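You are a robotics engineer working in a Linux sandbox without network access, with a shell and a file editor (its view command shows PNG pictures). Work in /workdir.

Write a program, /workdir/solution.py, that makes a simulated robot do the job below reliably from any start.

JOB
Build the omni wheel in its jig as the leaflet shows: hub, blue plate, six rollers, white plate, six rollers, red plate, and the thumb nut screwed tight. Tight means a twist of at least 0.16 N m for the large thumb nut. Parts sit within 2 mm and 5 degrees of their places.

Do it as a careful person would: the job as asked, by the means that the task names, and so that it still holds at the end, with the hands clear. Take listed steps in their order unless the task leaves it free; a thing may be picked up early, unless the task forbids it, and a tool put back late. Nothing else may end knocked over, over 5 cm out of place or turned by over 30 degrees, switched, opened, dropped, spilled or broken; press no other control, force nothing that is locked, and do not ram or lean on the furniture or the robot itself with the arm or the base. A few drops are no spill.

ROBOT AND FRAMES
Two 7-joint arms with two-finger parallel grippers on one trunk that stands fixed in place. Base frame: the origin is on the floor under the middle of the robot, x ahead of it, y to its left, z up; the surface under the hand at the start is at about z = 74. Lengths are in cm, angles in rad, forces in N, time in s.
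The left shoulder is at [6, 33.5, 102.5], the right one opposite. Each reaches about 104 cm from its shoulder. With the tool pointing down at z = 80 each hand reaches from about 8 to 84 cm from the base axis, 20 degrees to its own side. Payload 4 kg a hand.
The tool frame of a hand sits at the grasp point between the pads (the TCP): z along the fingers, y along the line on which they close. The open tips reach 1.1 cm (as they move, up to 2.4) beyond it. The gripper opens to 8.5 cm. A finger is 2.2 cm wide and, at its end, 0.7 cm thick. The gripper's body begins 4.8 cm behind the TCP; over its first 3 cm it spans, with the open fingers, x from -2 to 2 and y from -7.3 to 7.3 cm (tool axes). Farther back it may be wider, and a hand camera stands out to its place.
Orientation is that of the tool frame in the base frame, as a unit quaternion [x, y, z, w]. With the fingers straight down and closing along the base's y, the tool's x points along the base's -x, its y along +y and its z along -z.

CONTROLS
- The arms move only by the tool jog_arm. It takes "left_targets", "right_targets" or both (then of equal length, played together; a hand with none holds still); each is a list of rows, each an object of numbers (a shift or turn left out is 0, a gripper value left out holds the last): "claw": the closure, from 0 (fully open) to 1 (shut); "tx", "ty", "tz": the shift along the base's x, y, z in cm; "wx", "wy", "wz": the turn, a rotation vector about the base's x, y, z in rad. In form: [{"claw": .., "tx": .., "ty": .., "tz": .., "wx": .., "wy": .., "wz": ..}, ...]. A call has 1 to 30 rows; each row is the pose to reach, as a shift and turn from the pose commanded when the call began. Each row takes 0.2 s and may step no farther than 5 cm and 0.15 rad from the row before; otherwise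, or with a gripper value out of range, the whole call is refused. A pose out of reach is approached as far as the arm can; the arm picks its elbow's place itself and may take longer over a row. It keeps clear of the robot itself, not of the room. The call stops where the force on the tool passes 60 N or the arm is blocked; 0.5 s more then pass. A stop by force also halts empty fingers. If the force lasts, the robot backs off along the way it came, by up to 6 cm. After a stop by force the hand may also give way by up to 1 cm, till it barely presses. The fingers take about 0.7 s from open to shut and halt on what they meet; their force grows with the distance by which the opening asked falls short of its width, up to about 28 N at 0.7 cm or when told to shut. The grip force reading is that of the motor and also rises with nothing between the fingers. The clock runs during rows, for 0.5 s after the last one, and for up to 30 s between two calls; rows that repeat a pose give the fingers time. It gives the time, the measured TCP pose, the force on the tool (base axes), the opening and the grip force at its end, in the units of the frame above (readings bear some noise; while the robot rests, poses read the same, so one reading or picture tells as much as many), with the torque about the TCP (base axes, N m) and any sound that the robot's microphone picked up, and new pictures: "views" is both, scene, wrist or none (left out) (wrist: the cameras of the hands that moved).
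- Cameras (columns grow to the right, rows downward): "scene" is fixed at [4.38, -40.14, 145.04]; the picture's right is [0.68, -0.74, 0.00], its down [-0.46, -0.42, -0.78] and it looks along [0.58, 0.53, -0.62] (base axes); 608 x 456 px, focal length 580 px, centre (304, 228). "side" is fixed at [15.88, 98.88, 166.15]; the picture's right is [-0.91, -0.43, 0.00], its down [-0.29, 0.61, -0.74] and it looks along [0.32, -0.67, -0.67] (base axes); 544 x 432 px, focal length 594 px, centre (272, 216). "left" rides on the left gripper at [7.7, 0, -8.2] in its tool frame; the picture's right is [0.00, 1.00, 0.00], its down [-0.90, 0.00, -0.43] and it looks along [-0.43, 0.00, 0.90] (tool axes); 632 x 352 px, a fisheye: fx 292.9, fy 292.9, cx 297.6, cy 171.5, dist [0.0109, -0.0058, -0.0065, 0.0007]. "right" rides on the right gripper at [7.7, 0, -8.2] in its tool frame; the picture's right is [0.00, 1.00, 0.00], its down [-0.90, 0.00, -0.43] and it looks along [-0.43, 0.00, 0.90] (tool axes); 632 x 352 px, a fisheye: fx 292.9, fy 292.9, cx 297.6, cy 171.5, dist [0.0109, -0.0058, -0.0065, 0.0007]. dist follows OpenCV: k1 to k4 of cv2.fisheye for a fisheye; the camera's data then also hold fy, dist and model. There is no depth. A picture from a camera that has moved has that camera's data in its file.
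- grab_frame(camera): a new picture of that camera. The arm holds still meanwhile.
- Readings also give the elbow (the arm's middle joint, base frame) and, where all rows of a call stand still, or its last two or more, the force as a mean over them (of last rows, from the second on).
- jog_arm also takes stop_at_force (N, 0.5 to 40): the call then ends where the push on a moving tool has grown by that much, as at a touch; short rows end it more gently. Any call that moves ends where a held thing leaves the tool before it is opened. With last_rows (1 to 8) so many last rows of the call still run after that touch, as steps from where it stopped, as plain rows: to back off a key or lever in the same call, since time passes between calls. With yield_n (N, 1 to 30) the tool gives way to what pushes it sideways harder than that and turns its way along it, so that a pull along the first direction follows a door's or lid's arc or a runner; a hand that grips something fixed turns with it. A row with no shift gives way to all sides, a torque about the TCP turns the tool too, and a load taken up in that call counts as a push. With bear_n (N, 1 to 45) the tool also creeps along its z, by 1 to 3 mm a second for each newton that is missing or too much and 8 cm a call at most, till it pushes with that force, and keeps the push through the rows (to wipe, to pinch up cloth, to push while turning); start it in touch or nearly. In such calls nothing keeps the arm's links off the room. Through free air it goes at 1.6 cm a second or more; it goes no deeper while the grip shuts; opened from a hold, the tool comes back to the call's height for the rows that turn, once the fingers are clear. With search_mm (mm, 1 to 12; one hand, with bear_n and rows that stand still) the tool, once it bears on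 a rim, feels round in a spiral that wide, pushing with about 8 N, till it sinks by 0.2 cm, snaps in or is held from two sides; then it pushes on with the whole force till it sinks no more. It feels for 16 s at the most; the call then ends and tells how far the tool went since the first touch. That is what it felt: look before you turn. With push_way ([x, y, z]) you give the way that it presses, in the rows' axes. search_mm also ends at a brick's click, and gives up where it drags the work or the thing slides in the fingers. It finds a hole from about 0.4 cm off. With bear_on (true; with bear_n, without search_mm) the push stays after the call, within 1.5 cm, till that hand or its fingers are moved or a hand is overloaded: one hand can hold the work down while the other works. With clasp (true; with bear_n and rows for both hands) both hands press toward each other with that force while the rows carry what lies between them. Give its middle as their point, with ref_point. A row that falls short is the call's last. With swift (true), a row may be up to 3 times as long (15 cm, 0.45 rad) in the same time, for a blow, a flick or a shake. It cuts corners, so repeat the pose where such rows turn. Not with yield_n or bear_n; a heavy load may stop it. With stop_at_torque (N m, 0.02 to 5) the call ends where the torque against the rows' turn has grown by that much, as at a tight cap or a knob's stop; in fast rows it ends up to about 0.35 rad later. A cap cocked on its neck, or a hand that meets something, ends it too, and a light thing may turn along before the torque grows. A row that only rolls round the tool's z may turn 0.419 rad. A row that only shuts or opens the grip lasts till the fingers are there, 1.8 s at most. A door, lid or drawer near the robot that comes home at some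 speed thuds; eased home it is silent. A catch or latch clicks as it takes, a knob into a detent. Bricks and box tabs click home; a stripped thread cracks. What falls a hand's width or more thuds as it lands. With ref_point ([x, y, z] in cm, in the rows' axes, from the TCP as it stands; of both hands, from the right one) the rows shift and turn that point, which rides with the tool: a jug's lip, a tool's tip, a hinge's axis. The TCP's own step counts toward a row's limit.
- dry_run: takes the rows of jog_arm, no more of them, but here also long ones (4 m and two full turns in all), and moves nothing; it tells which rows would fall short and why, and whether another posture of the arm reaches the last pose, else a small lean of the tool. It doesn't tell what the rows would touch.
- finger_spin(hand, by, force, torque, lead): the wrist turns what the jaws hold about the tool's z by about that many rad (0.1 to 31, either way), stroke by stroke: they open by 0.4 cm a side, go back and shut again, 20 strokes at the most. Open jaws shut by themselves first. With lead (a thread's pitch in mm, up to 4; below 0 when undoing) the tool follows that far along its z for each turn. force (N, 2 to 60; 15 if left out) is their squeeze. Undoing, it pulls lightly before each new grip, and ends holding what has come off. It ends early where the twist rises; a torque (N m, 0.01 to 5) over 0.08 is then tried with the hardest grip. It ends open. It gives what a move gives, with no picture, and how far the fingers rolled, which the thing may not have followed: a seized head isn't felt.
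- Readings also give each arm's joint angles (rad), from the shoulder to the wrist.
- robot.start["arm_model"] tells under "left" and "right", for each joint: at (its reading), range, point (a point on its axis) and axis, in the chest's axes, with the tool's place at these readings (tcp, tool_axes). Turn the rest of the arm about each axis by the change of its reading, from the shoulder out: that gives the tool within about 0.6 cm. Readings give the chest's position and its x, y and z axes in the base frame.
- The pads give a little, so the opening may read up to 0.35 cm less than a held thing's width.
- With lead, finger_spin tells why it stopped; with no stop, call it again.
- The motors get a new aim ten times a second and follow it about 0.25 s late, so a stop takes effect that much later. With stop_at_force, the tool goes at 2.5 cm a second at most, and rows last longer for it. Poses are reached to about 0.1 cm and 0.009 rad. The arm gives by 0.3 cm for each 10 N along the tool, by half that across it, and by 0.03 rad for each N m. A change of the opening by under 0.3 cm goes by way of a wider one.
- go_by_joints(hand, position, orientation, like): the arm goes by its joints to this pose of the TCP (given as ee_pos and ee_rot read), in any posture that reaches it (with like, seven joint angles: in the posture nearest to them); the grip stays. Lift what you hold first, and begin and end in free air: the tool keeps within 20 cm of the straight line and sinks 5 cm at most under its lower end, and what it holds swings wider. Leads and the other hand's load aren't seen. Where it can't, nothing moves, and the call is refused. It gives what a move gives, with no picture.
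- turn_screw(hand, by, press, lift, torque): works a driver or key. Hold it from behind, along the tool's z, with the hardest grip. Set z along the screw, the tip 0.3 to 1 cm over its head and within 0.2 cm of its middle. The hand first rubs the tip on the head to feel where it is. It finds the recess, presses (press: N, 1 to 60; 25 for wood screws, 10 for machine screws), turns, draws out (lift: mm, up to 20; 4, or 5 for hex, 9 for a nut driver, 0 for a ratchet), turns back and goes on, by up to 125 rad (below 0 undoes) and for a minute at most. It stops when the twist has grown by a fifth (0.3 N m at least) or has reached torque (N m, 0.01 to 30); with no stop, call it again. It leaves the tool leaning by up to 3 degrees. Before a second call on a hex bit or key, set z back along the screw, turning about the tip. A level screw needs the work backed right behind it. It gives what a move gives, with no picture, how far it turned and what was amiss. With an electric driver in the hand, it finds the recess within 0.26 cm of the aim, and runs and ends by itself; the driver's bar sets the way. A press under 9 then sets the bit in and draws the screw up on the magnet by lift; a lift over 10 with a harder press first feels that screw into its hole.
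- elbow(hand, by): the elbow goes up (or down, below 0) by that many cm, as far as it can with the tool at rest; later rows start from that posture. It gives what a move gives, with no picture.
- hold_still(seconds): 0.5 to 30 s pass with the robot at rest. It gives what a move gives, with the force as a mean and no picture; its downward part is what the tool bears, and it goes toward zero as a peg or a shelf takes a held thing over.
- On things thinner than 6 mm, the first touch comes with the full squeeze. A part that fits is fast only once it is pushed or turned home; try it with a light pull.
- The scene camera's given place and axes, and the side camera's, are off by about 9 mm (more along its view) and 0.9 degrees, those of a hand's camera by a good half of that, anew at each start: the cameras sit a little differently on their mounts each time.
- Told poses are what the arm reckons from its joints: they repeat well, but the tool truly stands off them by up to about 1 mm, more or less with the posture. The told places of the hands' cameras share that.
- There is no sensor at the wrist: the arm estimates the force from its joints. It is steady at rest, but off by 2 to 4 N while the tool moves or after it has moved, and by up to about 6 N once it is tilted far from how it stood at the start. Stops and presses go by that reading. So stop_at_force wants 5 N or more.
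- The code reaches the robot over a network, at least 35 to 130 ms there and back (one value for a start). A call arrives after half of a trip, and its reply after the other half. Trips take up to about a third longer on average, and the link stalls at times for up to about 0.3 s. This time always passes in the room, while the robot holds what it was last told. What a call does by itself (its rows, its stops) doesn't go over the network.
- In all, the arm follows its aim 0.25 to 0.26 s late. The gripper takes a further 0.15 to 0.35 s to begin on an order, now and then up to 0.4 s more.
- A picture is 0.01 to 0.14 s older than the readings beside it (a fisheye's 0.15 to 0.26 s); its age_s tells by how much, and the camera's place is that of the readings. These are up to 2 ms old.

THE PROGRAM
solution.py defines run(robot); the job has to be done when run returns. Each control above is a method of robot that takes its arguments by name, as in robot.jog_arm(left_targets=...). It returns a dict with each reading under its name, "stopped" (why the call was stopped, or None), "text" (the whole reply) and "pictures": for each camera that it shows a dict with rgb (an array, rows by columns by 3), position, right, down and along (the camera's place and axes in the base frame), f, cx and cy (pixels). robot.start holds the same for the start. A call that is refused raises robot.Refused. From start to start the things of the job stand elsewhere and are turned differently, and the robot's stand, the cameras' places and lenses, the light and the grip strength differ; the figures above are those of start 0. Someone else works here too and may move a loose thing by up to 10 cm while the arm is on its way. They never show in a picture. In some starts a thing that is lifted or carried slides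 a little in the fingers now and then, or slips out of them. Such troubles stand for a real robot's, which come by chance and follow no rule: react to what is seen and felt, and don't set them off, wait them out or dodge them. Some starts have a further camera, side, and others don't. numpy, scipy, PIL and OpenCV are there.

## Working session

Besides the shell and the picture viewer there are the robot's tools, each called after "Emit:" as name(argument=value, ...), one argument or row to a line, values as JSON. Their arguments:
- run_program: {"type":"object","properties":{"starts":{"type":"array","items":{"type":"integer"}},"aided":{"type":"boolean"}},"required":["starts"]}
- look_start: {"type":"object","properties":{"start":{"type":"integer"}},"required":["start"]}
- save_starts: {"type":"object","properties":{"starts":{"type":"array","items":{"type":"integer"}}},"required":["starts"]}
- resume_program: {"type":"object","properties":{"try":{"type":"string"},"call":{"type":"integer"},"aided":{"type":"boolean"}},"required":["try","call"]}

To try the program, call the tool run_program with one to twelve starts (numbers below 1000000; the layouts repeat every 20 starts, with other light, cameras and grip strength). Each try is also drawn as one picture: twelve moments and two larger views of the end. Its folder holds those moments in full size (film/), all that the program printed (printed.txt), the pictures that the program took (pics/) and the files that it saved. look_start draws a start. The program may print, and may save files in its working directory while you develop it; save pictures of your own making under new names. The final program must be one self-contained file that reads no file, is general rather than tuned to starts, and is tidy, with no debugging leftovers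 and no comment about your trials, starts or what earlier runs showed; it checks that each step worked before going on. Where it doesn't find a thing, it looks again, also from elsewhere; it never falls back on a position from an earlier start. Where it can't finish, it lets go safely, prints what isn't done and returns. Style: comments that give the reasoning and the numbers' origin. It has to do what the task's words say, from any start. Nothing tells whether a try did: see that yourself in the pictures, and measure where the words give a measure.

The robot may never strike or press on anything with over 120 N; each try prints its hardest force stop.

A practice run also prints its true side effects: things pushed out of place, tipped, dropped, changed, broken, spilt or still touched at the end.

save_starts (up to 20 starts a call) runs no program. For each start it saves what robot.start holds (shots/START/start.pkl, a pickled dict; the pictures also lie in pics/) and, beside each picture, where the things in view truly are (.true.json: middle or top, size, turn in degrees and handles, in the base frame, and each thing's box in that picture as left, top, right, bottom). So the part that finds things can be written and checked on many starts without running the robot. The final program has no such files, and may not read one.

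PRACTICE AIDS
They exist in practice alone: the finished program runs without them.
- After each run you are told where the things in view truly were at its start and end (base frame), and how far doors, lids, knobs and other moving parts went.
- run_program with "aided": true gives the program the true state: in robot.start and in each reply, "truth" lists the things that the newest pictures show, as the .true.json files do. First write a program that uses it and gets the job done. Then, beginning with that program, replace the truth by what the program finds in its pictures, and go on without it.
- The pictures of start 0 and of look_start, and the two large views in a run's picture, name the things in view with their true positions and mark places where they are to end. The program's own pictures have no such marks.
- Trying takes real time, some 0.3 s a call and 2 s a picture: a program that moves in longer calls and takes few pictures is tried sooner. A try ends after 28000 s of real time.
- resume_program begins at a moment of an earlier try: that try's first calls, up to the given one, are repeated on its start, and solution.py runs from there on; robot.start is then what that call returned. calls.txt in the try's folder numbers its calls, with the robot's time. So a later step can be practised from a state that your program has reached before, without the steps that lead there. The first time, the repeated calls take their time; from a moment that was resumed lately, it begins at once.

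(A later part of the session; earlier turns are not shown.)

```bash
cd /workdir; cat src/30_vision.py src/40_find.py
```

```text
# --------------------------------------------------------------- pictures

# The hand camera's told pose in the tool's frame.
TOLD_MOUNT = pose((7.68, 0, -8.24), (0, 0, np.pi / 2)) @ pose(turn=(-0.4446, 0, 0))
SLANTS = 12


def sample(image, pixels, how=cv2.INTER_LINEAR):
    pixels = pixels.astype(np.float32)
    return cv2.remap(image, pixels[..., 0], pixels[..., 1], how, borderMode=cv2.BORDER_REPLICATE)


class View:
    """A picture of a hand's camera, with the tool's pose at that moment."""

    def __init__(self, picture, mount, width):
        told = pose(picture["position"])
        axes = np.array([picture["right"], picture["down"], picture["along"]]).T
        told[:3, :3] = Rotation.from_matrix(axes).as_matrix()
        self.tool = told @ inv(TOLD_MOUNT)
        self.mount = mount
        self.fingers = Fingers(width)
        self.rgb = cv2.GaussianBlur(np.asarray(picture["rgb"], np.float32), (0, 0), 0.6)
        self.focal, self.dist = picture["f"], picture["dist"]
        # The told centre counts from the picture's corner, OpenCV from a pixel's middle.
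        self.centre = np.array([picture["cx"], picture["cy"]]) - 0.5

    @property
    def camera(self):
        return self.tool @ self.mount

    @cached_property
    def finger_mask(self):
        points = np.mgrid[-2:2.1:0.25, -9:9:0.25, -9:3:0.25].reshape(3, -1).T
        pixels = self.pixels(apply(inv(self.mount), points[self.fingers.holds(points, 0.1)]))
        mask = np.zeros(self.rgb.shape[:2], np.uint8)
        mask[tuple(pixels[self.shows(pixels, 0)].astype(int).T[::-1])] = 255
        return cv2.dilate(mask, np.ones((13, 13)))

    @cached_property
    def edge_distances(self):
        """For each of some slants, how far each pixel is from an edge that runs so."""
        dx, dy = (cv2.Sobel(self.rgb, -1, *order) for order in ((1, 0), (0, 1)))
        edges = (cv2.Canny(dx.astype(np.int16), dy.astype(np.int16), 25, 45, L2gradient=True) > 0) & (self.finger_mask == 0)
        slant = np.arctan2(-2 * np.sum(dx * dy, axis=2), np.sum(dy * dy - dx * dx, axis=2)) / 2
        return np.array([cv2.distanceTransform(np.uint8(~(edges & (abs(wrap(slant - a, np.pi)) < 0.3))), cv2.DIST_L2, 3)
                         for a in np.arange(SLANTS) * np.pi / SLANTS])

    def pixels(self, points):
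        """Fisheye projection of points given in the camera's frame."""
        r = np.hypot(points[..., 0], points[..., 1]) + 1e-9
        angle = np.arctan2(r, points[..., 2])
        bent = angle * np.polyval([*self.dist[::-1], 1], np.minimum(angle, 1.3) ** 2)
        return self.focal * points[..., :2] * (bent / r)[..., None] + self.centre

    def project(self, points):
        return self.pixels(apply(inv(self.camera), points))

    def shows(self, pixels, border=4):
        """Are the pixels in the picture and in the lens's circle of 1.08 rad?"""
        rows, columns = self.rgb.shape[:2]
        return (between(pixels[..., 0], 0, columns - 1, -border) & between(pixels[..., 1], 0, rows - 1, -border)
                & (norm(pixels - self.centre, axis=-1) < 1.08 * self.focal - border))

    def find_edges(self, edges, reach):
        """For model edges (camera frame), the strongest near step of colour
        across each: whether there is one, its pixel and the edge's normal."""
        pixels = self.pixels(edges[:, :3])
        along = unit(self.pixels(edges[:, :3] + 0.01 * edges[:, 3:]) - pixels)
        normal = np.c_[along[:, 1], -along[:, 0]]
        offsets = np.arange(-reach - 1, reach + 1.01, 0.5)
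        scan = pixels[:, None] + offsets[:, None] * normal[:, None]
        before, middle, after = (sample(self.rgb, scan + k * along[:, None], cv2.INTER_CUBIC) for k in (-1, 0, 1))
        profile = (before + middle + after) / 3
        step = norm(profile[:, 2:] - profile[:, :-2], axis=2)
        askew = norm(after - before, axis=2)[:, 2:-2] / 2
        low, peak, high = step[:, :-2], step[:, 1:-1], step[:, 2:]
        # The grain makes steps of up to 3 levels; an edge over 30 degrees askew is another one.
        strength = np.where((peak > low) & (peak >= high) & (peak > 3.5) & (askew < 0.6 * peak), peak, 0)
        best = np.argmax(strength * np.exp(-0.5 * (offsets[2:-2] / reach) ** 2), axis=1)
        at = np.arange(len(best)), best
        offset = offsets[2:-2][best] + 0.25 * (low[at] - high[at]) / np.minimum(low[at] - 2 * peak[at] + high[at], -1e-6)
        return strength[at] > 0, pixels + offset[:, None] * normal, normal


SIGHT_STEPS = np.r_[np.arange(0.08, 2, 0.12), np.arange(2, 9, 0.3)]


def hidden(points, eye, shape, margin):
    """Which points does the shape hide from the eye? All in the shape's frame."""
    sight = unit(eye - points)
    nearest = -np.sum(points * sight, axis=1)
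    close = norm(points + np.maximum(nearest, 0)[:, None] * sight, axis=1) < shape.size
    result = np.zeros(len(points), bool)
    if margin < 0:
        steps = SIGHT_STEPS[None]
    else:
        steps = np.maximum(nearest[close, None] + np.arange(-shape.size, shape.size, 0.3), 0.25)
    result[close] = shape.holds(points[close, None] + steps[..., None] * sight[close, None], margin).any(axis=1)
    return result


class Sighting:
    """One shape in one view. where(x) is its pose in the camera's frame for the
    unknowns x of a fit; others are (shape, pose in the room) that may hide it."""

    def __init__(self, view, shape, where, others=()):
        self.view, self.shape, self.where = view, shape, where
        self.others = [] if shape is view.fingers else [(view.fingers, view.tool), *others]

    def choose_edges(self, x):
        T = self.where(x)
        eye = inv(T)[:3, 3]
        edges = self.shape.edges(eye)
        edges = edges[self.view.shows(self.view.pixels(apply(T, edges[:, :3])))]
        if self.others:
            edges = edges[~hidden(edges[:, :3], eye, self.shape, -0.03)]
        self.in_view = len(edges)
        for shape, place in self.others:
            to_other = inv(place) @ self.view.camera
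            edges = edges[~hidden(apply(to_other @ T, edges[:, :3]), to_other[:3, 3], shape, 0.08)]
        self.edges = edges

    def match(self, x, reach):
        self.points, self.pixels, self.normals = np.zeros((0, 3)), np.zeros((0, 2)), np.zeros((0, 2))
        if len(self.edges):
            found, pixels, normals = self.view.find_edges(moved(self.where(x), self.edges), reach)
            self.points, self.pixels, self.normals = self.edges[found, :3], pixels[found], normals[found]

    def misfit(self, x):
        return np.sum((self.view.pixels(apply(self.where(x), self.points)) - self.pixels) * self.normals, axis=1)


def fit(sightings, spread, reaches):
    """Find the unknowns, expected within spread of zero, that lay the model edges
    on those of the pictures. The search narrows through reaches (px). Also gives
    the share of edge samples that are met within 0.8 px."""
    spread = np.asarray(spread, float)
    x = np.zeros(len(spread))

    def misfit(x):
        return np.concatenate([s.misfit(x) for s in sightings])

    for round_, reach in enumerate(reaches):
        for s in sightings:
            if round_ in (0, len(reaches) - 2):
                s.choose_edges(x)
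            s.match(x, reach)
        now = misfit(x)
        slopes = np.array([(misfit(x + 1e-4 * e) - now) / 1e-4 for e in np.eye(len(x))]).T
        change = 0 * x
        for _ in range(4):
            # Cauchy weights; an edge is good to about 0.7 px, as neighbours err alike.
            weight = 2 / (1 + ((now + slopes @ change) / (reach / 3)) ** 2)
            change = -np.linalg.solve(slopes.T * weight @ slopes + np.diag(spread ** -2),
                                      slopes.T @ (weight * now) + x / spread ** 2)
        x = x + change
    # A few samples of a thing that is mostly hidden prove nothing.
    due = sum(max(len(s.edges), 0.4 * s.in_view) for s in sightings)
    return x, np.sum(abs(misfit(x)) < 0.8) / max(20, due)


def calibrate(views):
    """The camera's true pose on the tool, from the fingers at several openings."""
    lights = [np.log(np.clip(cv2.GaussianBlur(view.rgb.max(axis=2), (0, 0), 1.5), 30, 120)) for view in views]
    results = []
    # Try shifts of up to three times the stated error, which is largest along the view.
    for depth in np.arange(-2.4, 2.41, 0.3):
        shifts = np.mgrid[-1.6:1.61:0.1, -1.6:1.61:0.1, 0:1].reshape(3, -1).T + (0, 0, depth)
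        contrast = 0
        for view, light in zip(views, lights):
            for grow in (0.15, -0.15):
                points = apply(inv(TOLD_MOUNT), view.fingers.silhouette(grow)[::2, :3])
                contrast += np.sign(grow) * sample(light, view.pixels(points - shifts[:, None])).mean(axis=1)
        rough = TOLD_MOUNT @ pose(shifts[np.argmax(contrast)])
        sightings = [Sighting(view, view.fingers, lambda x: inv(rough @ pose(x[:3], x[3:]))) for view in views]
        x, share = fit(sightings, [0.5] * 3 + [0.006] * 3, (5, 4, 3, 2, 1.5, 1.5))
        results.append((rough @ pose(x[:3], x[3:]), share))
    return max(results, key=lambda result: result[1])


# ---------------------------------------------------------- finding things

# Expected errors of a guess along and about a thing's own axes. 0.004 rad is
# what the calibration leaves of the camera's turn.
STANDING = (0.5, 0.5, 0.1, 0.004, 0.004, 0.2)
LOOSE = (0.5, 0.5, 0.6, 0.08, 0.08, 0.2)
WIDE, NARROW = (8, 6, 4, 3, 2, 1.5), (4, 3, 2, 1.5)


def locate(shape, guess, views, spread, others=(), reaches=WIDE):
    """Refine a pose by the edges in some views; gives it and the share of edges met."""
    def sighting(k, view):
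        to_camera = inv(view.camera) @ guess
        slack = slice(3 * k + 3, 3 * k + 6)
        return Sighting(view, shape, lambda x: to_camera @ pose(x[:3] + (x[slack] if k else 0), x[3:6]), others)

    # Told poses disagree by about half a millimetre, so later views may shift against the first.
    x, share = fit([sighting(k, view) for k, view in enumerate(views)],
                   [*spread] + [0.05] * 3 * (len(views) - 1), reaches)
    return guess @ pose(x[:3], x[3:6]), share


def tint(first, second, low, high):
    """A measure from 0 to 1 of how far one colour channel exceeds another."""
    def measure(rgb):
        excess = (rgb[..., first] - rgb[..., second]) / (rgb.sum(axis=-1) + 20)
        return np.clip((excess - low) / (high - low), 0, 1)
    return measure


def paleness(rgb):
    """Paper, steel and the white plate are far richer in blue than wood and grey plastic."""
    return np.log(np.clip(rgb[..., 2], 60, 230))


def darkness(rgb):
    return -np.log(np.clip(rgb.max(axis=-1), 50, 130))


# As shares of the channels' sum, wood has 0.2 to 0.3 more red than blue, 0.1 to
# 0.15 more red than green and as much more green than blue.
BLUENESS, REDNESS = tint(2, 0, 0.12, 0.22), tint(0, 1, 0.2, 0.3)
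GREYNESS, BRASSINESS = tint(2, 0, -0.16, -0.04), tint(1, 2, 0.13, 0.27)


class Pattern:
    """How a resting thing looks from above: level outlines, run anticlockwise,
    with more of some colour at gap inside them than outside. rests are the
    poses that look like this, spread is how well a match tells them."""

    def __init__(self, rests, colour, outlines, gap, period, spread):
        self.rests, self.colour, self.spread = rests, colour, spread
        edges = np.vstack(outlines)
        out = gap * np.cross(edges[:, 3:], UP)
        self.probes = np.vstack([edges[:, :3] - out, edges[:, :3] + out])
        self.weights = np.repeat([1, -1], len(edges)) / len(edges)
        # From one yaw to the next the farthest probe moves by one gap.
        self.yaws = np.arange(0, period, gap / norm(edges[:, :2], axis=1).max()) if period else [0.0]


def flat_pattern(z, colour, edges, gap, period, spread=STANDING):
    rest = rise(TABLE + z)
    return [Pattern([rest], colour, [moved(rest, edges)], gap, period, spread)]


PATTERNS = {
    JIG: flat_pattern(JIG.BASE, GREYNESS, rectangle(JIG.LONG, JIG.WIDE, 0), 0.6, np.pi),
    TRAY: flat_pattern(TRAY.THICK, GREYNESS, rectangle(TRAY.LONG, TRAY.WIDE, 0), 0.8, np.pi),
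    RACK: flat_pattern(RACK.HIGH, paleness, RACK.rails, 0.35, np.pi),
    LEAFLET: flat_pattern(0, paleness, outline([(4, 21), (0, 21), (0, -21), (4, -21)], 0, 0.5), 1.0, 2 * np.pi),
    # The tray's stands hold the plates 2 cm over the table.
    BLUE: flat_pattern(2 + BLUE.thick, BLUENESS, RED.top, 0.3, SIXTH, LOOSE),
    WHITE: flat_pattern(2 + WHITE.thick, paleness, RED.top, 0.3, SIXTH, LOOSE),
    RED: flat_pattern(2 + RED.thick, REDNESS, RED.top, 0.3, SIXTH, LOOSE),
    # The nut lies flat or leans on an edge.
    NUT: [Pattern([rise(TABLE + 2)] + [level(0, 0, TABLE + 1.6, k * SIXTH) @ pitch(0.6) @ rise(0.4) for k in range(6)],
                  BRASSINESS, [arc(NUT.RIM, TABLE + 1.6, 36), arc(NUT.BORE, TABLE + 1.6, 8) * BACKWARD],
                  0.4, 0, (0.5, 0.5, 0.6, 0.15, 0.15, 0.001))],
    # A toppled hub rests on its flange and its shoulder, 100 degrees from upright.
    HUB: [Pattern([level(0, 0, TABLE + 0.2, k * SIXTH / 3) for k in range(3)], paleness,
                  [arc(HUB.FLANGE, TABLE + 1.6, 36), arc(HUB.FLAT, TABLE + 5.8, 18)],
                  0.4, 0, (0.5, 0.5, 0.4, 0.02, 0.02, 0.3)),
          Pattern([spin(end) @ level(-2.8, 0, TABLE + 2.2) @ pitch(np.radians(100)) @ spin(roll)
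                   for end in (0, np.pi) for roll in (0, SIXTH / 2)], paleness,
                  [rectangle(2.8, HUB.FLAT, TABLE + 2, 0.3)], 0.5, np.pi, (0.5, 0.5, 0.5, 0.15, 0.08, 0.3))],
    ROLLER: flat_pattern(1.6, darkness, rectangle(ROLLER.HALF, 1.0, 0, 0.3), 0.45, np.pi,
                         (0.5, 0.5, 0.8, 0.001, 0.1, 0.3)),
}
CELL = 0.2


def mosaic(views, colour, xs, ys, z):
    """A map of a colour at one height; each spot is taken mainly from the nearest view."""
    grid = np.stack(np.meshgrid(xs, ys, [z], indexing="ij"), axis=-1)[:, :, 0]
    total, weights = 0, 1e-12
    for view in views:
        pixels = view.project(grid)
        seen = view.shows(pixels) & (sample(view.finger_mask, pixels) == 0)
        weight = seen * (30 / norm(grid - view.camera[:3, 3], axis=-1)) ** 10
        total, weights = total + weight * sample(colour(view.rgb), pixels), weights + weight
    return (total / weights).astype(np.float32), (weights > 1e-9).astype(np.float32)


def scan(pattern, views, area, lift=0.0):
    """The level poses in an area (x from, x to, y from, y to) that match a pattern, the best first."""
    half = int(norm(pattern.probes[:, :2], axis=1).max() / CELL) + 2
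    xs, ys = (np.arange(low - half * CELL, high + half * CELL, CELL) for low, high in (area[:2], area[2:]))
    layers = []
    for z in np.unique(pattern.probes[:, 2]):
        plan, seen = mosaic(views, pattern.colour, xs, ys, z + lift)
        # Unseen spots get the colour of their surroundings, so that they make no edges.
        around = cv2.blur(plan * seen, (41, 41)) + 1e-4 * plan.sum() / (seen.sum() + 1)
        layers.append((z, np.where(seen > 0, plan, around / (cv2.blur(seen, (41, 41)) + 1e-4))))
    best, best_yaw = np.full((len(xs), len(ys)), -np.inf, np.float32), np.zeros((len(xs), len(ys)))
    for yaw in pattern.yaws:
        cells = np.round(apply(spin(yaw), pattern.probes)[:, :2] / CELL).astype(int) + half
        score = 0
        for z, plan in layers:
            kernel, here = np.zeros((2 * half + 1,) * 2, np.float32), pattern.probes[:, 2] == z
            np.add.at(kernel, tuple(cells[here].T), pattern.weights[here])
            score = score + cv2.filter2D(plan, -1, kernel)
        score = cv2.GaussianBlur(score, (0, 0), 1.0)
        best_yaw[score > best] = yaw
        best = np.maximum(best, score)
    peaks = np.argwhere(((best == cv2.dilate(best, np.ones((11, 11)))) & (best > 0.06))[half:-half, half:-half]) + half
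    peaks = sorted(map(tuple, peaks), key=lambda cell: -best[cell])
    return [(best[i, j], level(xs[i], ys[j], lift, best_yaw[i, j])) for i, j in peaks]


@cache
def aspects(shape):
    """Directions all round a part, and 48 of the edge samples that show from each."""
    directions, samples = unit(np.random.default_rng(0).normal(size=(300, 3))), []
    for eye in 25 * directions:
        edges = shape.edges(eye)
        edges = edges[~hidden(edges[:, :3], eye, shape, -0.03)]
        samples.append(edges[np.linspace(0, len(edges) - 1, 48).astype(int)])
    return directions, np.array(samples)


def likeness(shape, poses, view, blur):
    """For many poses at once, how near the shape's edges lie to like edges of a view; blur is in px."""
    poses = inv(view.camera) @ poses
    to_camera, places = poses[:, :3, :3].transpose(0, 2, 1), poses[:, None, :3, 3]
    directions, samples = aspects(shape)
    edges = samples[np.argmin(np.sum(to_camera * places, axis=2) @ directions.T, axis=1)]
    pixels, ahead = (view.pixels((edges[..., :3] + k * edges[..., 3:]) @ to_camera + places) for k in (0, 0.01))
    slants = np.round(heading((ahead - pixels).T).T / np.pi * SLANTS).astype(int) % SLANTS
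    shown = view.shows(pixels)
    columns, rows = np.moveaxis(np.round(pixels).astype(int), -1, 0) * shown
    return np.mean(shown * np.exp(-view.edge_distances[slants, rows, columns] / blur), axis=1)


def tumble(shape, guess, views, taken):
    """Poses near a guess, turned in any way, that suit the views' edges, the best first.
    The best of many random poses climb by ever smaller random steps. They are kept out
    of other things, which taken(points) tells."""
    chance = np.random.default_rng(0)
    middle, inner = body(shape).mean(axis=0), chance.permutation(body(shape))[:30]
    steps = np.arange(-shape.size - 2, shape.size + 2, 0.3)
    corner = apply(guess, middle) + steps[0]
    solid = taken(apply(guess, middle) + lattice(steps, steps, steps)).reshape([len(steps)] * 3)

    def scores(poses, blur):
        points = inner @ poses[:, :3, :3].transpose(0, 2, 1) + poses[:, None, :3, 3]
        x, y, z = np.clip(np.round((points - corner) / 0.3), 0, len(steps) - 1).astype(int).T
        return np.mean([likeness(shape, poses, view, blur) for view in views], axis=0) - solid[y, x, z].mean(axis=0)

    def shaken(poses, count, turn, shift):
        change = np.tile(np.eye(4), (len(poses) * count, 1, 1))
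        change[:, :3, :3] = Rotation.from_rotvec(chance.normal(0, turn, (len(change), 3))).as_matrix()
        change[:, :3, 3] = chance.normal(middle, shift, (len(change), 3))
        change[::count] = pose(middle)
        return np.repeat(poses, count, axis=0) @ change @ pose(-middle)

    # A plate is too flat to come to rest steeply.
    poses = shaken([guess], 12000, 0.17 if isinstance(shape, Plate) else 2, 1.0)
    best = np.argsort(-scores(poses, 4))[:80]
    for size in np.geomspace(0.35, 0.03, 18):
        poses = shaken(poses[best], 12, size / norm(inner - middle, axis=1).mean(), size)
        score = scores(poses, 1 + 8 * size)
        best = np.argmax(score.reshape(-1, 12), axis=1) + np.arange(0, len(score), 12)
    return poses[best[np.argsort(-score[best])]]
```

```bash
cd /workdir; cat src/50_hand.py src/55_handling.py src/60_bench.py
```

```text
# ------------------------------------------------------------------ hands

DOWN = np.diag([-1.0, 1, -1, 1])
FULL_OPENING = 8.53


class Trouble(Exception):
    """A step did not go as planned; it may be tried again."""


def tool_pose(place, yaw, lean=(0, 0, 0)):
    """The tool pointing down, turned by yaw and then leant by a rotation vector."""
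    return pose(place, lean) @ spin(yaw) @ DOWN


def yaw_and_lean(T):
    lean = swing(-UP, T[:3, 2])
    return yaw_of(pose(turn=-lean) @ T @ DOWN), lean


class Hand:
    """One arm with its gripper and camera."""
    # The lengths of the arm's model; the reach leaves the elbow a little bent.
    UPPER_ARM, FOREARM, WRIST, REACH = 42.1, 31.4, 30.95, 72.5

    def __init__(self, robot, side):
        self.robot, self.side = robot, side
        self.sign = 1 if side == "left" else -1
        self.shoulder = np.add(robot.start["chest position"], robot.start["arm_model"][side]["point"][1])
        self.home = tool_pose((38, 38 * self.sign, 102), 0.5 * self.sign)
        self.mount, self.mount_share = TOLD_MOUNT, 0.0
        self.load = self.hold = None
        self.failed = []
        self.read(robot.start)

    def read(self, reply, aim=None):
        """Take in a reply. The commanded pose isn't told: it is followed from the
        rows, and taken from the measured one wherever a call ended otherwise."""
        turn = Rotation.from_quat(reply[self.side + "_ee_rot"]).as_rotvec()
        self.tool = pose(reply[self.side + "_ee_pos"], turn)
        self.width = reply[self.side + "_grip_width"]
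        self.last_joint = reply[self.side + "_joint angles"][6]
        followed = aim is not None and not reply["stopped"] and norm((aim - self.tool)[:3, 3]) < 0.12
        self.aim = aim if followed else self.tool
        if self.load:
            self.load.place = self.tool @ self.hold
            if self.width < HANDLING[self.load.shape].width - 0.6:
                self.load.lost, self.load = True, None
                raise Trouble("it slipped out of the fingers")
        return reply

    def arm(self, T):
        return apply(T, (0, 0, -self.WRIST)) - self.shoulder

    def wrist_joints(self, T):
        """The last three joints with the elbow straight up. The last one, the roll, is
        counted from 0 to 2 pi: its range ends where the camera faces the shoulder."""
        arm = self.arm(T)
        far = norm(arm)
        bend = np.arccos(np.clip((far ** 2 + self.FOREARM ** 2 - self.UPPER_ARM ** 2) / (2 * far * self.FOREARM), -1, 1))
        forearm = spin(heading(arm)) @ pitch(bend - np.arcsin(arm[2] / far))
        R = forearm[:3, :3].T @ T[:3, :3]
        return (np.arctan2(R[1, 2], -R[2, 2]), np.arccos(R[0, 2]),
                self.sign * np.arctan2(-R[0, 1], -R[0, 0]) % (2 * np.pi))

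    def roll(self, T):
        return self.wrist_joints(T)[2]

    def reaches(self, T):
        """Is the wrist in reach, ahead of the trunk and neither straight nor at a limit?"""
        arm = self.arm(T)
        if not 28 < norm(arm) < self.REACH or arm[0] < 16 or any(norm(T - failed) < 0.4 for failed in self.failed):
            return False
        swivel, bend, roll = self.wrist_joints(T)
        return abs(swivel) < 1.6 and 0.4 < bend < 1.95 and 0.15 < roll < 2 * np.pi - 0.5

    def lined_up(self, T):
        """Is the tool turned like T, and over it or behind it?"""
        off = inv(self.aim) @ T
        return np.trace(off) > 3.96 and min(apart(self.aim, T), norm(off[:2, 3])) < 1.2 and off[2, 3] < 8

    def way(self, A, B, step):
        """Poses from A to B that keep to a row's limits and to the last joint's range."""
        (yaw, lean), (last_yaw, last_lean) = yaw_and_lean(A), yaw_and_lean(B)
        turn = self.sign * (self.roll(B) - self.roll(A)) + heading(self.arm(B)) - heading(self.arm(A))
        turn += wrap(last_yaw - yaw - turn)
        shift, tip = (B - A)[:3, 3], last_lean - lean
        count = int(max(norm(shift) / step, np.hypot(turn, norm(tip)) / 0.12)) + 1
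        return [tool_pose(A[:3, 3] + k * shift, yaw + k * turn, lean + k * tip)
                for k in np.arange(1, count + 1) / count]

    def play(self, poses, width=None, **options):
        """Go through poses, one a row; tells why that stopped, if it did."""
        claw = {} if width is None else {"claw": float(np.clip(1 - width / FULL_OPENING, 0, 1))}
        for start in range(0, len(poses), 24):
            batch = poses[start:start + 24]
            steps = [np.r_[(T - self.aim)[:3, 3], turn_of(T @ inv(self.aim))].tolist() for T in batch]
            rows = [dict(zip(("tx", "ty", "tz", "wx", "wy", "wz"), step), **claw) for step in steps]
            reply = self.read(self.robot.jog_arm(**{self.side + "_targets": rows}, **options), batch[-1])
            if reply["stopped"]:
                return reply["stopped"]
        return None

    def move(self, *goals, step=3.5, **options):
        """Go straight through some goals; two more rows let the arm come to rest."""
        poses = [T for A, B in zip((self.aim, *goals), goals) for T in self.way(A, B, step)]
        return self.play(poses + poses[-1:] * 2, **options)

    def settle(self, goal):
        """The arm stops up to a millimetre beside its aim; nudge the aim till it is nearer."""
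        for _ in range(6):
            miss = (goal - self.tool)[:3, 3]
            if norm(miss * (1, 1, 0.4)) < 0.03:
                break
            self.play([pose(0.6 * miss) @ self.aim])
        self.aim = goal

    def shut(self):
        """The tips advance as the fingers shut, so that is guarded like a move. A call also
        ends where the first pad to touch pushes the part away; only a second stop counts."""
        return all(self.play([self.aim] * 3, 0, stop_at_force=20) for _ in range(2))

    def open(self, width):
        """A call ends where something leaves the fingers, so it may take two."""
        self.load = None
        if self.play([self.aim] * 3, width):
            self.play([self.aim] * 3, width)

    def unwind(self):
        """Roll to the middle of the last joint's range."""
        angles = np.linspace(0, -self.sign * self.last_joint, int(abs(self.last_joint) / 0.14) + 2)
        self.play([self.aim @ spin(angle) for angle in (*angles[1:], angles[-1], angles[-1])])

    def look(self):
        return View(self.robot.grab_frame(camera=self.side)["pictures"][self.side], self.mount, self.width)

    def unfold(self):
        """Go home in the posture that reaches() is about: elbow up and out, wrist bent down."""
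        like = [-0.15 * self.sign, 0.1, 0.0, 1.9, 0.0, 1.15, 2.7]
        self.read(self.robot.go_by_joints(hand=self.side, position=self.home[:3, 3].tolist(), like=like,
                                          orientation=Rotation.from_matrix(self.home[:3, :3]).as_quat().tolist()))


# -------------------------------------------------- how parts are handled

@dataclass
class Handling:
    width: float        # between the pads
    opening: float      # of the fingers on the way to the part
    pinch: np.ndarray   # the pinched spot in the part's frame, with y across the pads
    depths: tuple       # how far the tips may pass that spot, the better one first
    twins: list         # turns that leave the part as it is
    leans: tuple        # of the tool about the line on which it closes
    seat_lean: float    # the most that the tool may lean when it puts the part in
    height: float       # of the part's origin over that of its base in the wheel
    lead: float         # how far over its seat the part meets the first rim
    stand: float        # of the part's origin over the table


def turns(count):
    return [spin(2 * np.pi * k / count) for k in range(count)]


def either_way(*angles):
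    return (0, *(side * angle for angle in angles for side in (1, -1)))


def plate_handling(plate, height):
    """Plates are held in two opposite notches, which are 1 mm wider than a finger.
    The tips stay above the plate's underside. The hub's shoulder is 5.6 cm over the jig."""
    return Handling(2 * Plate.NOTCH, 8.4, spin(np.pi / 2), (0.85,), turns(6), either_way(0.05, 0.1), 0.2,
                    height, 5.6 + plate.thick - height, plate.thick)


HANDLING = {
    HUB: Handling(1.9, 4.6, level(0, 0, 4.2, np.pi / 2), (1.6,), turns(6), either_way(0.1, 0.2, 0.35, 0.5), 0.4,
                  0.1, 0.9, 0.0),
    BLUE: plate_handling(BLUE, 2.4),
    WHITE: plate_handling(WHITE, 4.8),
    RED: plate_handling(RED, 5.7),
    # A roller is held by the very tips, so that it enters its pocket ahead of the fingers.
    ROLLER: Handling(2.15, 3.4, rise(0), (0.5,),
                     [end @ pose(turn=(roll, 0, 0)) for roll in either_way(0.1, 0.2, 0.5) for end in turns(2)],
                     either_way(0.1, 0.2, 0.4), 0.3, -0.3, 1.15, ROLLER.BELLY),
    NUT: Handling(3.15, 5.2, rise(-0.45), (0.45, 0.2, 0.0), turns(12), either_way(*np.arange(0.1, 0.75, 0.1)), 0.08,
                  0.8 + NUT.HIGH, 0.0, NUT.HIGH),
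}
# How freely a loose part's pose is fitted; a round part's own turn can't be seen.
FREE = {HUB: (0.5, 0.5, 0.5, 0.05, 0.05, 0.3), BLUE: LOOSE, WHITE: LOOSE, RED: LOOSE,
        ROLLER: (0.5, 0.5, 0.6, 0.001, 0.1, 0.2), NUT: (0.5, 0.5, 0.6, 0.15, 0.15, 0.001)}
HELD = {HUB: (0.2, 0.2, 0.2, 0.01, 0.01, 0.001), BLUE: LOOSE, WHITE: LOOSE, RED: LOOSE,
        ROLLER: (0.2, 0.03, 0.2, 0.001, 0.02, 0.01), NUT: (0.2, 0.2, 0.2, 0.02, 0.02, 0.001)}
SEATED = {HUB: (0.1, 0.1, 0.3, 0.02, 0.02, 0.01), BLUE: LOOSE, WHITE: LOOSE, RED: LOOSE,
          ROLLER: (0.1, 0.2, 0.05, 0.001, 0.02, 0.05), NUT: FREE[NUT]}


def toppled(part):
    return part.shape is HUB and tilt_of(part.place) > 0.8


def ways_to_hold(part):
    """Each way is a price, the part's pose in the tool's frame and the tool poses that take it so."""
    how = HANDLING[part.shape]
    twins = [part.place @ spin(heading(part.place[2]) * (part.shape is NUT)) @ twin for twin in how.twins]
    pinches, leans, depths = [how.pinch], how.leans, how.depths
    if toppled(part):
        # From the side, clear of the flange. Setting it upright takes a turn of 100
        # degrees, which is shared between the lean at the grip and that at the release.
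        twins = [part.place @ spin(heading(part.place[2]))]
        pinches = [rise(3.5) @ pitch(np.pi / 2) @ end for end in turns(2)]
        leans, depths = either_way(0.2, 0.45, 0.7, 0.85), (0.45,)
    for lean, pinch, depth in product(leans, pinches, depths):
        grip = pinch @ pitch(lean) @ rise(Fingers.reach(how.width) - depth) @ DOWN
        yield 2 * depths.index(depth), inv(grip), [twin @ grip for twin in twins]


# -------------------------------------------------------------- the bench

# A true fit meets 60 to 100 % of the edge samples, one on clutter under half.
MET = 0.5
# The part of the table that the hands can reach: x from, x to, y from, y to.
WHOLE_TABLE = (18, 100, -55, 60)


class Thing:
    """place is where a thing was last known, also while it is lost."""

    def __init__(self, name, shape):
        self.name, self.shape, self.place = name, shape, None
        self.lost, self.racked, self.seated = True, False, False

    @property
    def middle(self):
        return apply(self.place, body(self.shape).mean(axis=0))


class Bench:
    """What is known of the things on the table."""

    def __init__(self):
        self.leaflet, self.jig = Thing("leaflet", LEAFLET), Thing("jig", JIG)
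        self.tray, self.rack = Thing("tray", TRAY), Thing("rack", RACK)
        self.hub, self.nut = Thing("hub", HUB), Thing("thumb nut", NUT)
        self.plates = [Thing("blue plate", BLUE), Thing("white plate", WHITE), Thing("red plate", RED)]
        self.rollers = [Thing(f"roller {k + 1}", ROLLER) for k in range(12)]
        blue, white, red = self.plates
        self.parts = [self.hub, blue, *self.rollers[:6], white, *self.rollers[6:], red, self.nut]
        self.things = [self.leaflet, self.jig, self.tray, self.rack, *self.parts]

    def known(self, but):
        return [thing for thing in self.things if not thing.lost and thing not in but]

    def taken(self, points, margin=0.0, but=()):
        """Which points lie within a margin of a known thing, or under the table's top?"""
        taken = points[:, 2] < TABLE
        for thing in self.known(but):
            near = norm(points - thing.place[:3, 3], axis=1) < thing.shape.size + margin
            if near.any():
                taken[near] |= thing.shape.holds(apply(inv(thing.place), points[near]), margin)
        return taken

    def covers(self, points, margin, but=()):
        return self.taken(points, margin, but).any()

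    def lift_to_clear(self, points, but):
        """How far some points have to rise to be 1.2 cm clear of everything. Beside
        the leaflet, which is too tall to be passed over, less room has to do."""
        def clear(lift):
            risen = points + lift * UP
            return not self.covers(risen, 1.2, [*but, self.leaflet]) and not self.covers(risen, 0.3, but)

        lifts = np.maximum(np.arange(1.2, 14, 0.3) + TABLE - points[:, 2].min(), 0)
        return lifts[bisect_left(lifts[:-1], True, key=clear)]

    def measure(self, thing, views, guesses, spread, reaches=WIDE):
        """The best fit from several guesses, and its share of edges met."""
        others = [(other.shape, other.place) for other in self.known([thing, self.tray])
                  if apart(other.place, guesses[0]) < other.shape.size + thing.shape.size + 4]
        best = guesses[0], 0
        for guess in guesses:
            best = max(best, locate(thing.shape, guess, views, spread, others, reaches), key=lambda found: found[1])
            if best[1] > 0.85:
                break
        return best

    def update(self, thing, place, share):
        """Take over a fit if it is good. Under 3 degrees, a tilt is the fit's own error."""
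        if share > MET:
            thing.place, thing.lost = levelled(place) if tilt_of(place) < 0.05 else place, False
        return share > MET

    def refine(self, thing, views):
        """Find a part again within a centimetre of where it is expected."""
        turns = (0, SIXTH / 3, -SIXTH / 3) if thing is self.hub else (0,)
        guesses = [level(x, y, 0) @ thing.place @ spin(turn)
                   for x, y in ((0, 0), (0.5, 0), (-0.5, 0), (0, 0.5), (0, -0.5)) for turn in turns]
        # The rack's rails fix a roller's height and tilt, which one picture tells badly.
        spread = (0.5, 0.5, 0.02, 0.001, 0.005, 0.05) if thing.racked else FREE[thing.shape]
        return self.update(thing, *self.measure(thing, views, guesses, spread))

    def spot(self, thing, views, area, fallen=False):
        """Find a thing anywhere in an area: by its colour first, then by its edges."""
        matches, middle = [], body(thing.shape).mean(axis=0, keepdims=True)
        for pattern in PATTERNS[thing.shape]:
            peaks = ((score, T) for score, T in scan(pattern, views, area, 1.0 * fallen)
                     if not self.covers(apply(T @ pattern.rests[0], middle), 0, [thing]))
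            for score, T in islice(peaks, 4):
                guesses = [T @ rest for rest in pattern.rests]
                spot = apply(guesses[0], middle)
                seeing = [view for view in views if view.shows(view.project(spot), 15).all()] or views
                seeing = sorted(seeing, key=lambda view: norm(view.camera[:3, 3] - spot))[:3]
                spread = pattern.spread
                if fallen:
                    found = tumble(thing.shape, oddness if thing is self.hub else pattern.colour, guesses[0], seeing, self.taken)
                    guesses, spread = [T for _, T in found[:8]], FREE[thing.shape]
                place, share = self.measure(thing, seeing, guesses, spread)
                if not self.covers(apply(place, middle), 0, [thing]):
                    matches.append((share + score, place, share))
        return bool(matches) and self.update(thing, *max(matches, key=first)[1:])

    def fill_rack(self):
        for roller, slot in zip(self.rollers, RACK.slots):
            roller.place = level(*self.rack.place[:2, 3], TABLE + RACK.HIGH, yaw_of(self.rack.place)) @ slot
            roller.lost, roller.racked = False, True

    def top_plate(self):
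        return next((plate for plate in self.plates[::-1] if plate.seated), None)

    def twist(self):
        """How far the wheel stands turned against the jig, within the hexagons' play."""
        plate = self.top_plate()
        return wrap(yaw_of(plate.place) + plate.shape.hole - yaw_of(self.jig.place), SIXTH) if plate else 0.0

    def base_of(self, part):
        """The thing that tells where a part belongs."""
        return self.top_plate() if part.shape in (ROLLER, NUT) else self.jig

    def seats(self, part):
        """The free places for a part in the wheel; the nut's is on top of the stud."""
        base = levelled(self.base_of(part).place) @ rise(HANDLING[part.shape].height)
        if part.shape is ROLLER:
            pockets = [base @ spin(k * SIXTH) @ level(Plate.AXLE, 0, 0, np.pi / 2) for k in range(6)]
            taken = [roller.place for roller in self.rollers if roller.seated and roller is not part]
            return [T for T in pockets if all(norm((T - other)[:3, 3]) > 2 for other in taken)]
        return [base @ spin(self.twist() - part.shape.hole) if part in self.plates else base]

    def free_spot(self, part):
        """A bare spot of the table before the jig, where both hands can grip a part anew."""
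        spots = lattice(np.arange(-24, 1, 3), np.arange(-30, 31, 3), 0)
        spots = spots[np.argsort(norm(spots - (-15, 0, 0), axis=1))] + (*self.jig.place[:2, 3], TABLE + 1)
        for margin in (8, 5, 2):
            for spot in spots:
                if not self.covers(spot[None], norm(body(part.shape)[:, :2], axis=1).max() + margin, [part]):
                    return level(*spot[:2], TABLE)
        raise Trouble("there is no free spot on the table")
```

```bash
cd /workdir; cat src/70_job.py
```

```text
# ---------------------------------------------------------------- the job

# From this far behind a grip the camera sees the part 15 cm away, at 0.5 mm a pixel.
HOVER = 4.0


class Job:
    def __init__(self, robot):
        self.robot, self.bench = robot, Bench()
        self.hands = [Hand(robot, "right"), Hand(robot, "left")]
        self.hand = self.hands[0]
        self.tight = False

    # ---- planning

    def cheapest(self, hand, poses, widths, but=(), limit=np.inf):
        """The price and the best of some tool poses: in reach, upright, with room
        around the gripper and little turning. What the tool is lined up with is kept."""
        def effort(T):
            lean = tilt_of(T @ DOWN)
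            turning = abs(hand.roll(T) - hand.roll(hand.aim))
            return 2 * (lean > 0.04) + 10 * lean + 0.3 * turning + 3 * (not hand.lined_up(T))

        envelope = np.vstack([Fingers(width).envelope() for width in widths])
        best = np.inf, None
        for price, T in sorted(((effort(T), T) for T in poses if hand.reaches(T)), key=first):
            if price >= min(best[0], limit):
                break
            points = apply(T, envelope)
            if points[:, 2].min() > TABLE + 0.1:
                crowding = next((extra for margin, extra in ((0, np.inf), (0.3, 4), (0.8, 1.5), (1.5, 0.5))
                                 if self.bench.covers(points, margin, but)), 0)
                best = min(best, (price + crowding, T), key=first)
        return best

    def plan_seat(self, hand, part, hold):
        how = HANDLING[part.shape]
        goals = [seat @ twin @ inv(hold) for seat in self.bench.seats(part) for twin in how.twins]
        goals = [T for T in goals if tilt_of(T @ DOWN) < how.seat_lean]
        if part.shape is NUT:
            # Amid the last joint's range there is room for the first turn on the thread.
            goals = [T for T in goals if abs(hand.roll(T) - np.pi) < 0.35]
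        wheel = [self.bench.jig, *(plate for plate in self.bench.plates if plate.seated)]
        return self.cheapest(hand, goals, [how.width + 0.3], [part, *wheel])

    def plan_rest(self, hand, part, hold):
        """A way to set a part down for a better grip: upright or, at a price, as it lies."""
        how, spot = HANDLING[part.shape], self.bench.free_spot(part)
        rests = [(0, rise(how.stand))]
        if toppled(part):
            rests.append((30, level(-3, 0, 2.05) @ pitch(np.radians(100)) @ spin(np.pi - heading(part.place[2]))))
        plans = []
        for extra, rest in rests:
            price, goal = self.cheapest(hand, [spot @ turn @ rest @ inv(hold) for turn in turns(12)],
                                        [how.width, how.opening], [part])
            plans.append((price + extra, goal))
        return min(plans, key=first)

    def plan_grip(self, part, for_seat):
        """The hand and its pose for a grip with which the part can also be put down."""
        how, best = HANDLING[part.shape], (np.inf, None, None)
        for (extra, hold, grips), hand in product(ways_to_hold(part), self.hands):
            extra += 0.1 * norm(part.middle - hand.shoulder) + 0.5 * (hand is not self.hand)
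            price, grip = self.cheapest(hand, grips, [how.width, how.opening], [part], best[0] - extra - 3)
            price += extra
            if for_seat and price < best[0]:
                best = min(best, (price + self.plan_seat(hand, part, hold)[0], hand, grip), key=first)
            if price + 15 < best[0]:
                best = min(best, (price + 15 + self.plan_rest(hand, part, hold)[0], hand, grip), key=first)
        if best[1] is None:
            raise Trouble("no hand can get at it")
        return best[1:]

    # ---- moving and looking about

    def use(self, hand):
        """One hand works at a time; the other waits at its side of the table."""
        if hand is not self.hand:
            self.travel(self.hand.home)
            self.hand = hand

    def travel(self, goal, width=None):
        """Go over what is in the way, no higher than needed, so that a part that slips doesn't fall far."""
        hand = self.hand
        points = np.vstack([Fingers(hand.width).envelope(), Fingers(width or hand.width).envelope()])
        if hand.load:
            points = np.vstack([points, apply(hand.hold, body(hand.load.shape))])
        pace = 2.0 if hand.load else 4.0
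        stops = [hand.aim, *hand.way(hand.aim, goal, pace)]
        lifts = [self.bench.lift_to_clear(np.vstack([apply(T, points) for T in (A, *hand.way(A, B, 1.5))]), [hand.load])
                 for A, B in zip(stops, stops[1:])]
        stops = [rise(max(pair)) @ T for T, *pair in zip(stops, [0, *lifts], [*lifts, 0])]
        across = [T for A, B in zip(stops, stops[1:]) for T in hand.way(A, B, 1.1 * pace)]
        stopped = hand.play(hand.way(hand.aim, stops[0], 1.5) + across + hand.way(stops[-1], goal, 1.2) + [goal] * 2, width)
        if stopped or norm(hand.tool - goal) > 1:
            hand.failed.append(goal)
            raise Trouble(stopped or "the arm fell short")

    def survey(self, roll):
        """Pictures of the whole table. The fingers show at several openings, which calibrates the cameras."""
        views = []
        for hand, spots in zip(self.hands, (((38, -38), (58, -28), (44, -12)), ((38, 38), (62, 36), (62, 8), (38, 5)))):
            self.use(hand)
            own = []
            for (x, y), width in zip(spots, (FULL_OPENING, 6.0, 3.0, FULL_OPENING)):
                place = np.array([x, y, TABLE + 28])
                self.travel(tool_pose(place, heading(place - hand.shoulder) + hand.sign * roll), width)
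                own.append(hand.look())
            if hand.mount_share < 0.8:
                hand.mount, hand.mount_share = max((hand.mount, hand.mount_share), calibrate(own), key=second)
            for view in own:
                view.mount = hand.mount
            views += own
        return views

    def find_all(self):
        bench = self.bench
        for hand in self.hands:
            hand.unfold()
        wanted = [bench.leaflet, bench.jig, bench.rack, *bench.plates, bench.tray, bench.nut, bench.hub]
        for roll in (0.4, 1.5, 5.2):
            views = self.survey(roll)
            wanted = [thing for thing in wanted if not bench.spot(thing, views, WHOLE_TABLE)]
            if not wanted:
                break
        if bench.jig.lost:
            raise Trouble("the jig was not found")
        if not bench.rack.lost:
            bench.fill_rack()

    def look_around(self, point):
        """Pictures of a spot from three sides, from 16 cm over the table."""
        self.use(min(self.hands, key=lambda hand: norm(point - hand.shoulder) + 15 * (hand is not self.hand)))
        hand, views = self.hand, []
        out = unit((point - hand.shoulder) * (1, 1, 0))
        place = np.r_[point[:2], TABLE + 18] - out * max(0, norm((point - hand.shoulder)[:2]) - 66)
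        for roll in sorted((0.3, 2.4, 4.5), reverse=bool(hand.roll(hand.aim) > 2.4)):
            poses = [tool_pose(place - back * out, heading(out) + hand.sign * roll) for back in (0, 4, 8, 12)]
            goal = self.cheapest(hand, poses, [FULL_OPENING])[1]
            if goal is not None:
                self.travel(goal, FULL_OPENING)
                views.append(hand.look())
        return views

    def search(self, part):
        """Look for a lost part around its last place, then on the whole table; it may lie on other things."""
        lifts = (-2, 0, 2, 4) if part in self.bench.plates else (0, 2.5, 5)
        if part.place is not None:
            x, y, _ = part.middle
            if self.bench.spot(part, self.look_around(part.middle), (x - 16, x + 16, y - 16, y + 16), lifts):
                return
        for roll in (0.4, 2.8):
            if self.bench.spot(part, self.survey(roll), WHOLE_TABLE, lifts):
                return
        raise Trouble("it was not found")

    # ---- taking a part

    def sight(self, part, for_seat):
        """Bring a hand over a part and find it afresh, for it may have been moved. Gives the grip."""
        seen = False
        for _ in range(6):
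            if part.lost:
                self.search(part)
            hand, grip = self.plan_grip(part, for_seat)
            if seen and hand is self.hand and hand.lined_up(grip):
                return grip
            self.use(hand)
            opening, views = HANDLING[part.shape].opening, []
            if not part.racked:
                # A second picture, from the side, tells the height.
                sides = [grip @ pose((x, y, -HOVER - 3)) for x in (0, 4) for y in (7, -7)]
                side = self.cheapest(hand, sides, [opening])[1]
                if side is not None:
                    self.travel(side, opening)
                    views.append(hand.look())
            self.travel(grip @ rise(-HOVER), opening)
            seen = self.bench.refine(part, [hand.look(), *views])
            if not seen:
                part.lost, part.racked = True, False
        raise Trouble("it does not stay where it is seen")

    def grasp(self, part, grip):
        """Go down to a grip and shut; if the width isn't the part's, open and come back."""
        hand, how = self.hand, HANDLING[part.shape]
        hover, opening = hand.aim, hand.width
        if not hand.move(grip @ rise(-2.5), grip, step=0.45, stop_at_force=7):
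            if part in self.bench.plates:
                hand.settle(grip)
            if not hand.shut() and abs(hand.width - how.width) < 0.35:
                return
            hand.open(opening)
        hand.move(hover, step=1.5)
        raise Trouble("the grip missed")

    def pick(self, part, for_seat=True):
        grip = self.sight(part, for_seat)
        self.grasp(part, grip)
        hand = self.hand
        # The pads centre the part between them; the other ways it stays where it was.
        hand.hold = pose((inv(hand.tool) @ grip)[:3, 3] * (1, 0, 1)) @ inv(grip) @ part.place
        hand.load, part.racked = part, False

    # ---- putting it in

    def release(self, opening):
        hand = self.hand
        hand.open(opening)
        hand.move(hand.aim @ rise(-HOVER), step=1.0)

    def set_aside(self):
        hand, part = self.hand, self.hand.load
        goal = self.plan_rest(hand, part, hand.hold)[1]
        if goal is None:
            raise Trouble("it can't be set down")
        self.travel(rise(1.2) @ goal)
        hand.move(rise(-0.6) @ goal, step=0.15, stop_at_force=6)
        self.release(HANDLING[part.shape].opening)

    def look_at_load(self):
        """One picture tells how the part sits in the fingers and where its base is;
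        errors of the camera's pose cancel between the two."""
        hand, part, bench = self.hand, self.hand.load, self.bench
        views = [hand.look()]
        tool = views[0].tool
        guesses = [tool @ level(x, 0, 0) @ hand.hold for x in either_way(0.25, 0.5, 0.75)]
        place, share = bench.measure(part, views, guesses, HELD[part.shape], NARROW)
        if share > MET:
            hand.hold, part.place = inv(tool) @ place, place
        base = bench.base_of(part)
        bench.update(base, *bench.measure(base, views, [base.place], (0.2, 0.2, 0.03, 0.002, 0.002, 0.05)))
        return share > MET

    def insert(self, goal):
        """Lower the part into its seat. Tells whether it got past the rim."""
        hand, part = self.hand, self.hand.load
        lead = HANDLING[part.shape].lead
        entry = rise(lead + 0.2) @ goal
        if hand.move(entry, step=0.4, stop_at_force=7):
            return False
        hand.settle(entry)
        if part.shape is ROLLER:
            # The tips stop on the plate, with the barrel in its pocket and the pins just over their slots.
            tips = apply(goal, Fingers(hand.width).envelope())[:, 2].min()
            hand.move(rise(self.bench.top_plate().place[2, 3] - tips) @ goal, step=0.1, stop_at_force=6)
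            return (hand.tool - goal)[2, 3] < lead - 0.15
        if part.shape is NUT:
            hand.move(rise(-0.3) @ goal, step=0.08, stop_at_force=6)
            # The first turn is about the nut's own axis, wherever it sits in the fingers.
            nut = hand.aim @ hand.hold
            hand.play([nut @ level(0, 0, -0.12 * k, -2.2 * k) @ inv(hand.hold) for k in np.linspace(0.05, 1, 20)])
            return True
        for _ in range(3):
            if (hand.tool - goal)[2, 3] > lead - 0.3:
                stopped = hand.move(rise(lead - 0.45) @ goal, step=0.08, stop_at_force=6)
            if (hand.tool - goal)[2, 3] < lead - 0.3:
                stopped = hand.move(rise(-0.1) @ goal, step=0.25, stop_at_force=8)
            if (hand.tool - goal)[2, 3] < 0.3:
                break
            # The hexagons have 0.3 mm of play, less than the arm's error: feel for the way in.
            hand.play([hand.aim] * 3, bear_n=10, search_mm=2.5, push_way=[0, 0, -1])
            goal = level(*(hand.tool - goal)[:2, 3], 0) @ goal
        return (hand.tool - goal)[2, 3] < lead - 0.3

    def check(self, part, views):
        """Does the part show in a seat? The bounds are what one picture can tell apart."""
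        bench = self.bench
        base = bench.base_of(part)
        bench.update(base, *bench.measure(base, views, [base.place], (0.2, 0.2, 0.03, 0.002, 0.002, 0.05)))
        seat = levelled(min((seat @ twin for seat in bench.seats(part) for twin in HANDLING[part.shape].twins),
                            key=lambda T: norm(T - part.place)))
        place, share = bench.measure(part, views, [seat, levelled(part.place)], SEATED[part.shape], NARROW)
        off = inv(seat) @ place
        askew = tilt_of(off) if part.shape is NUT else norm(turn_of(off))
        part.seated = share > MET and norm(off[:3, 3]) < 0.3 and askew < 0.1
        part.lost = not bench.update(part, place, share)
        return part.seated

    def seat(self):
        """Put the held part in the wheel, or aside if this grip doesn't allow that."""
        hand, part = self.hand, self.hand.load
        how, seen = HANDLING[part.shape], False
        for _ in range(6):
            goal = self.plan_seat(hand, part, hand.hold)[1]
            if goal is None:
                break
            if seen and hand.lined_up(goal) and self.insert(goal):
                self.release(hand.width + 0.8)
                if not self.check(part, [hand.look()]):
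                    raise Trouble("it does not show in its seat")
                return
            self.travel(rise(how.lead + 1.3) @ goal)
            seen = self.look_at_load()
        self.set_aside()

    # ---- the nut

    def tighten(self):
        """Screw the nut down till it twice stands a twist well over the 0.16 N m asked for."""
        hand, bench, nut = self.hand, self.bench, self.bench.nut
        plate, proofs = bench.top_plate(), 0
        for _ in range(8):
            # The tips reach the disc's underside. The thread measures 1.5 mm a turn.
            place = nut.place[:3, 3] + (Fingers.reach(2 * NUT.RIM) - NUT.DISC) * UP
            grip = tool_pose(place, yaw_and_lean(hand.aim)[0])
            hand.move(grip, step=0.45, stop_at_force=7)
            reply = hand.read(self.robot.finger_spin(hand=hand.side, by=12, lead=1.5, torque=0.22))
            hand.unwind()
            views = [hand.look()]
            bench.refine(plate, views)
            if not bench.refine(nut, views):
                nut.seated, nut.lost = False, True
                raise Trouble("it left the stud")
            down = (nut.place - plate.place)[2, 3] < NUT.HIGH + 0.2
            proofs += down and "rose to the torque" in (reply["stopped"] or "")
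            if proofs == 2:
                self.tight = True
                hand.move(hand.aim @ rise(-HOVER), step=1.0)
                return
        raise Trouble("it does not get tight")

    # ---- the whole

    def step(self):
        bench = self.bench
        part = next((part for part in bench.parts if not part.seated), None)
        if part is None:
            self.tighten()
        elif part is not bench.nut and not bench.nut.lost and apart(bench.nut.place, bench.jig.place) < 9.5:
            # The wheel, 6.3 cm in radius, and the fingers around it would cover the nut.
            self.pick(bench.nut, for_seat=False)
            self.set_aside()
        else:
            if not self.hand.load:
                self.pick(part)
            self.seat()

    def build(self):
        self.find_all()
        tries = Counter()
        # A part takes up to three steps where it has to be gripped anew; the rest are for mishaps.
        while self.undone() and tries[self.undone()[0]] < 8:
            task = self.undone()[0]
            tries[task] += 1
            try:
                self.step()
            except (Trouble, self.robot.Refused) as trouble:
                print(f"{task}: {trouble}")

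    def undone(self):
        return [part.name for part in self.bench.parts if not part.seated] + ["tightening"] * (not self.tight)


def run(robot):
    job = Job(robot)
    try:
        job.build()
        if job.hand.load:
            job.set_aside()
        job.travel(job.hand.home)
    except (Trouble, robot.Refused) as trouble:
        print(trouble)
    print("Not done: " + ", ".join(job.undone()) if job.undone() else "The wheel is built and its nut is tight.")
```

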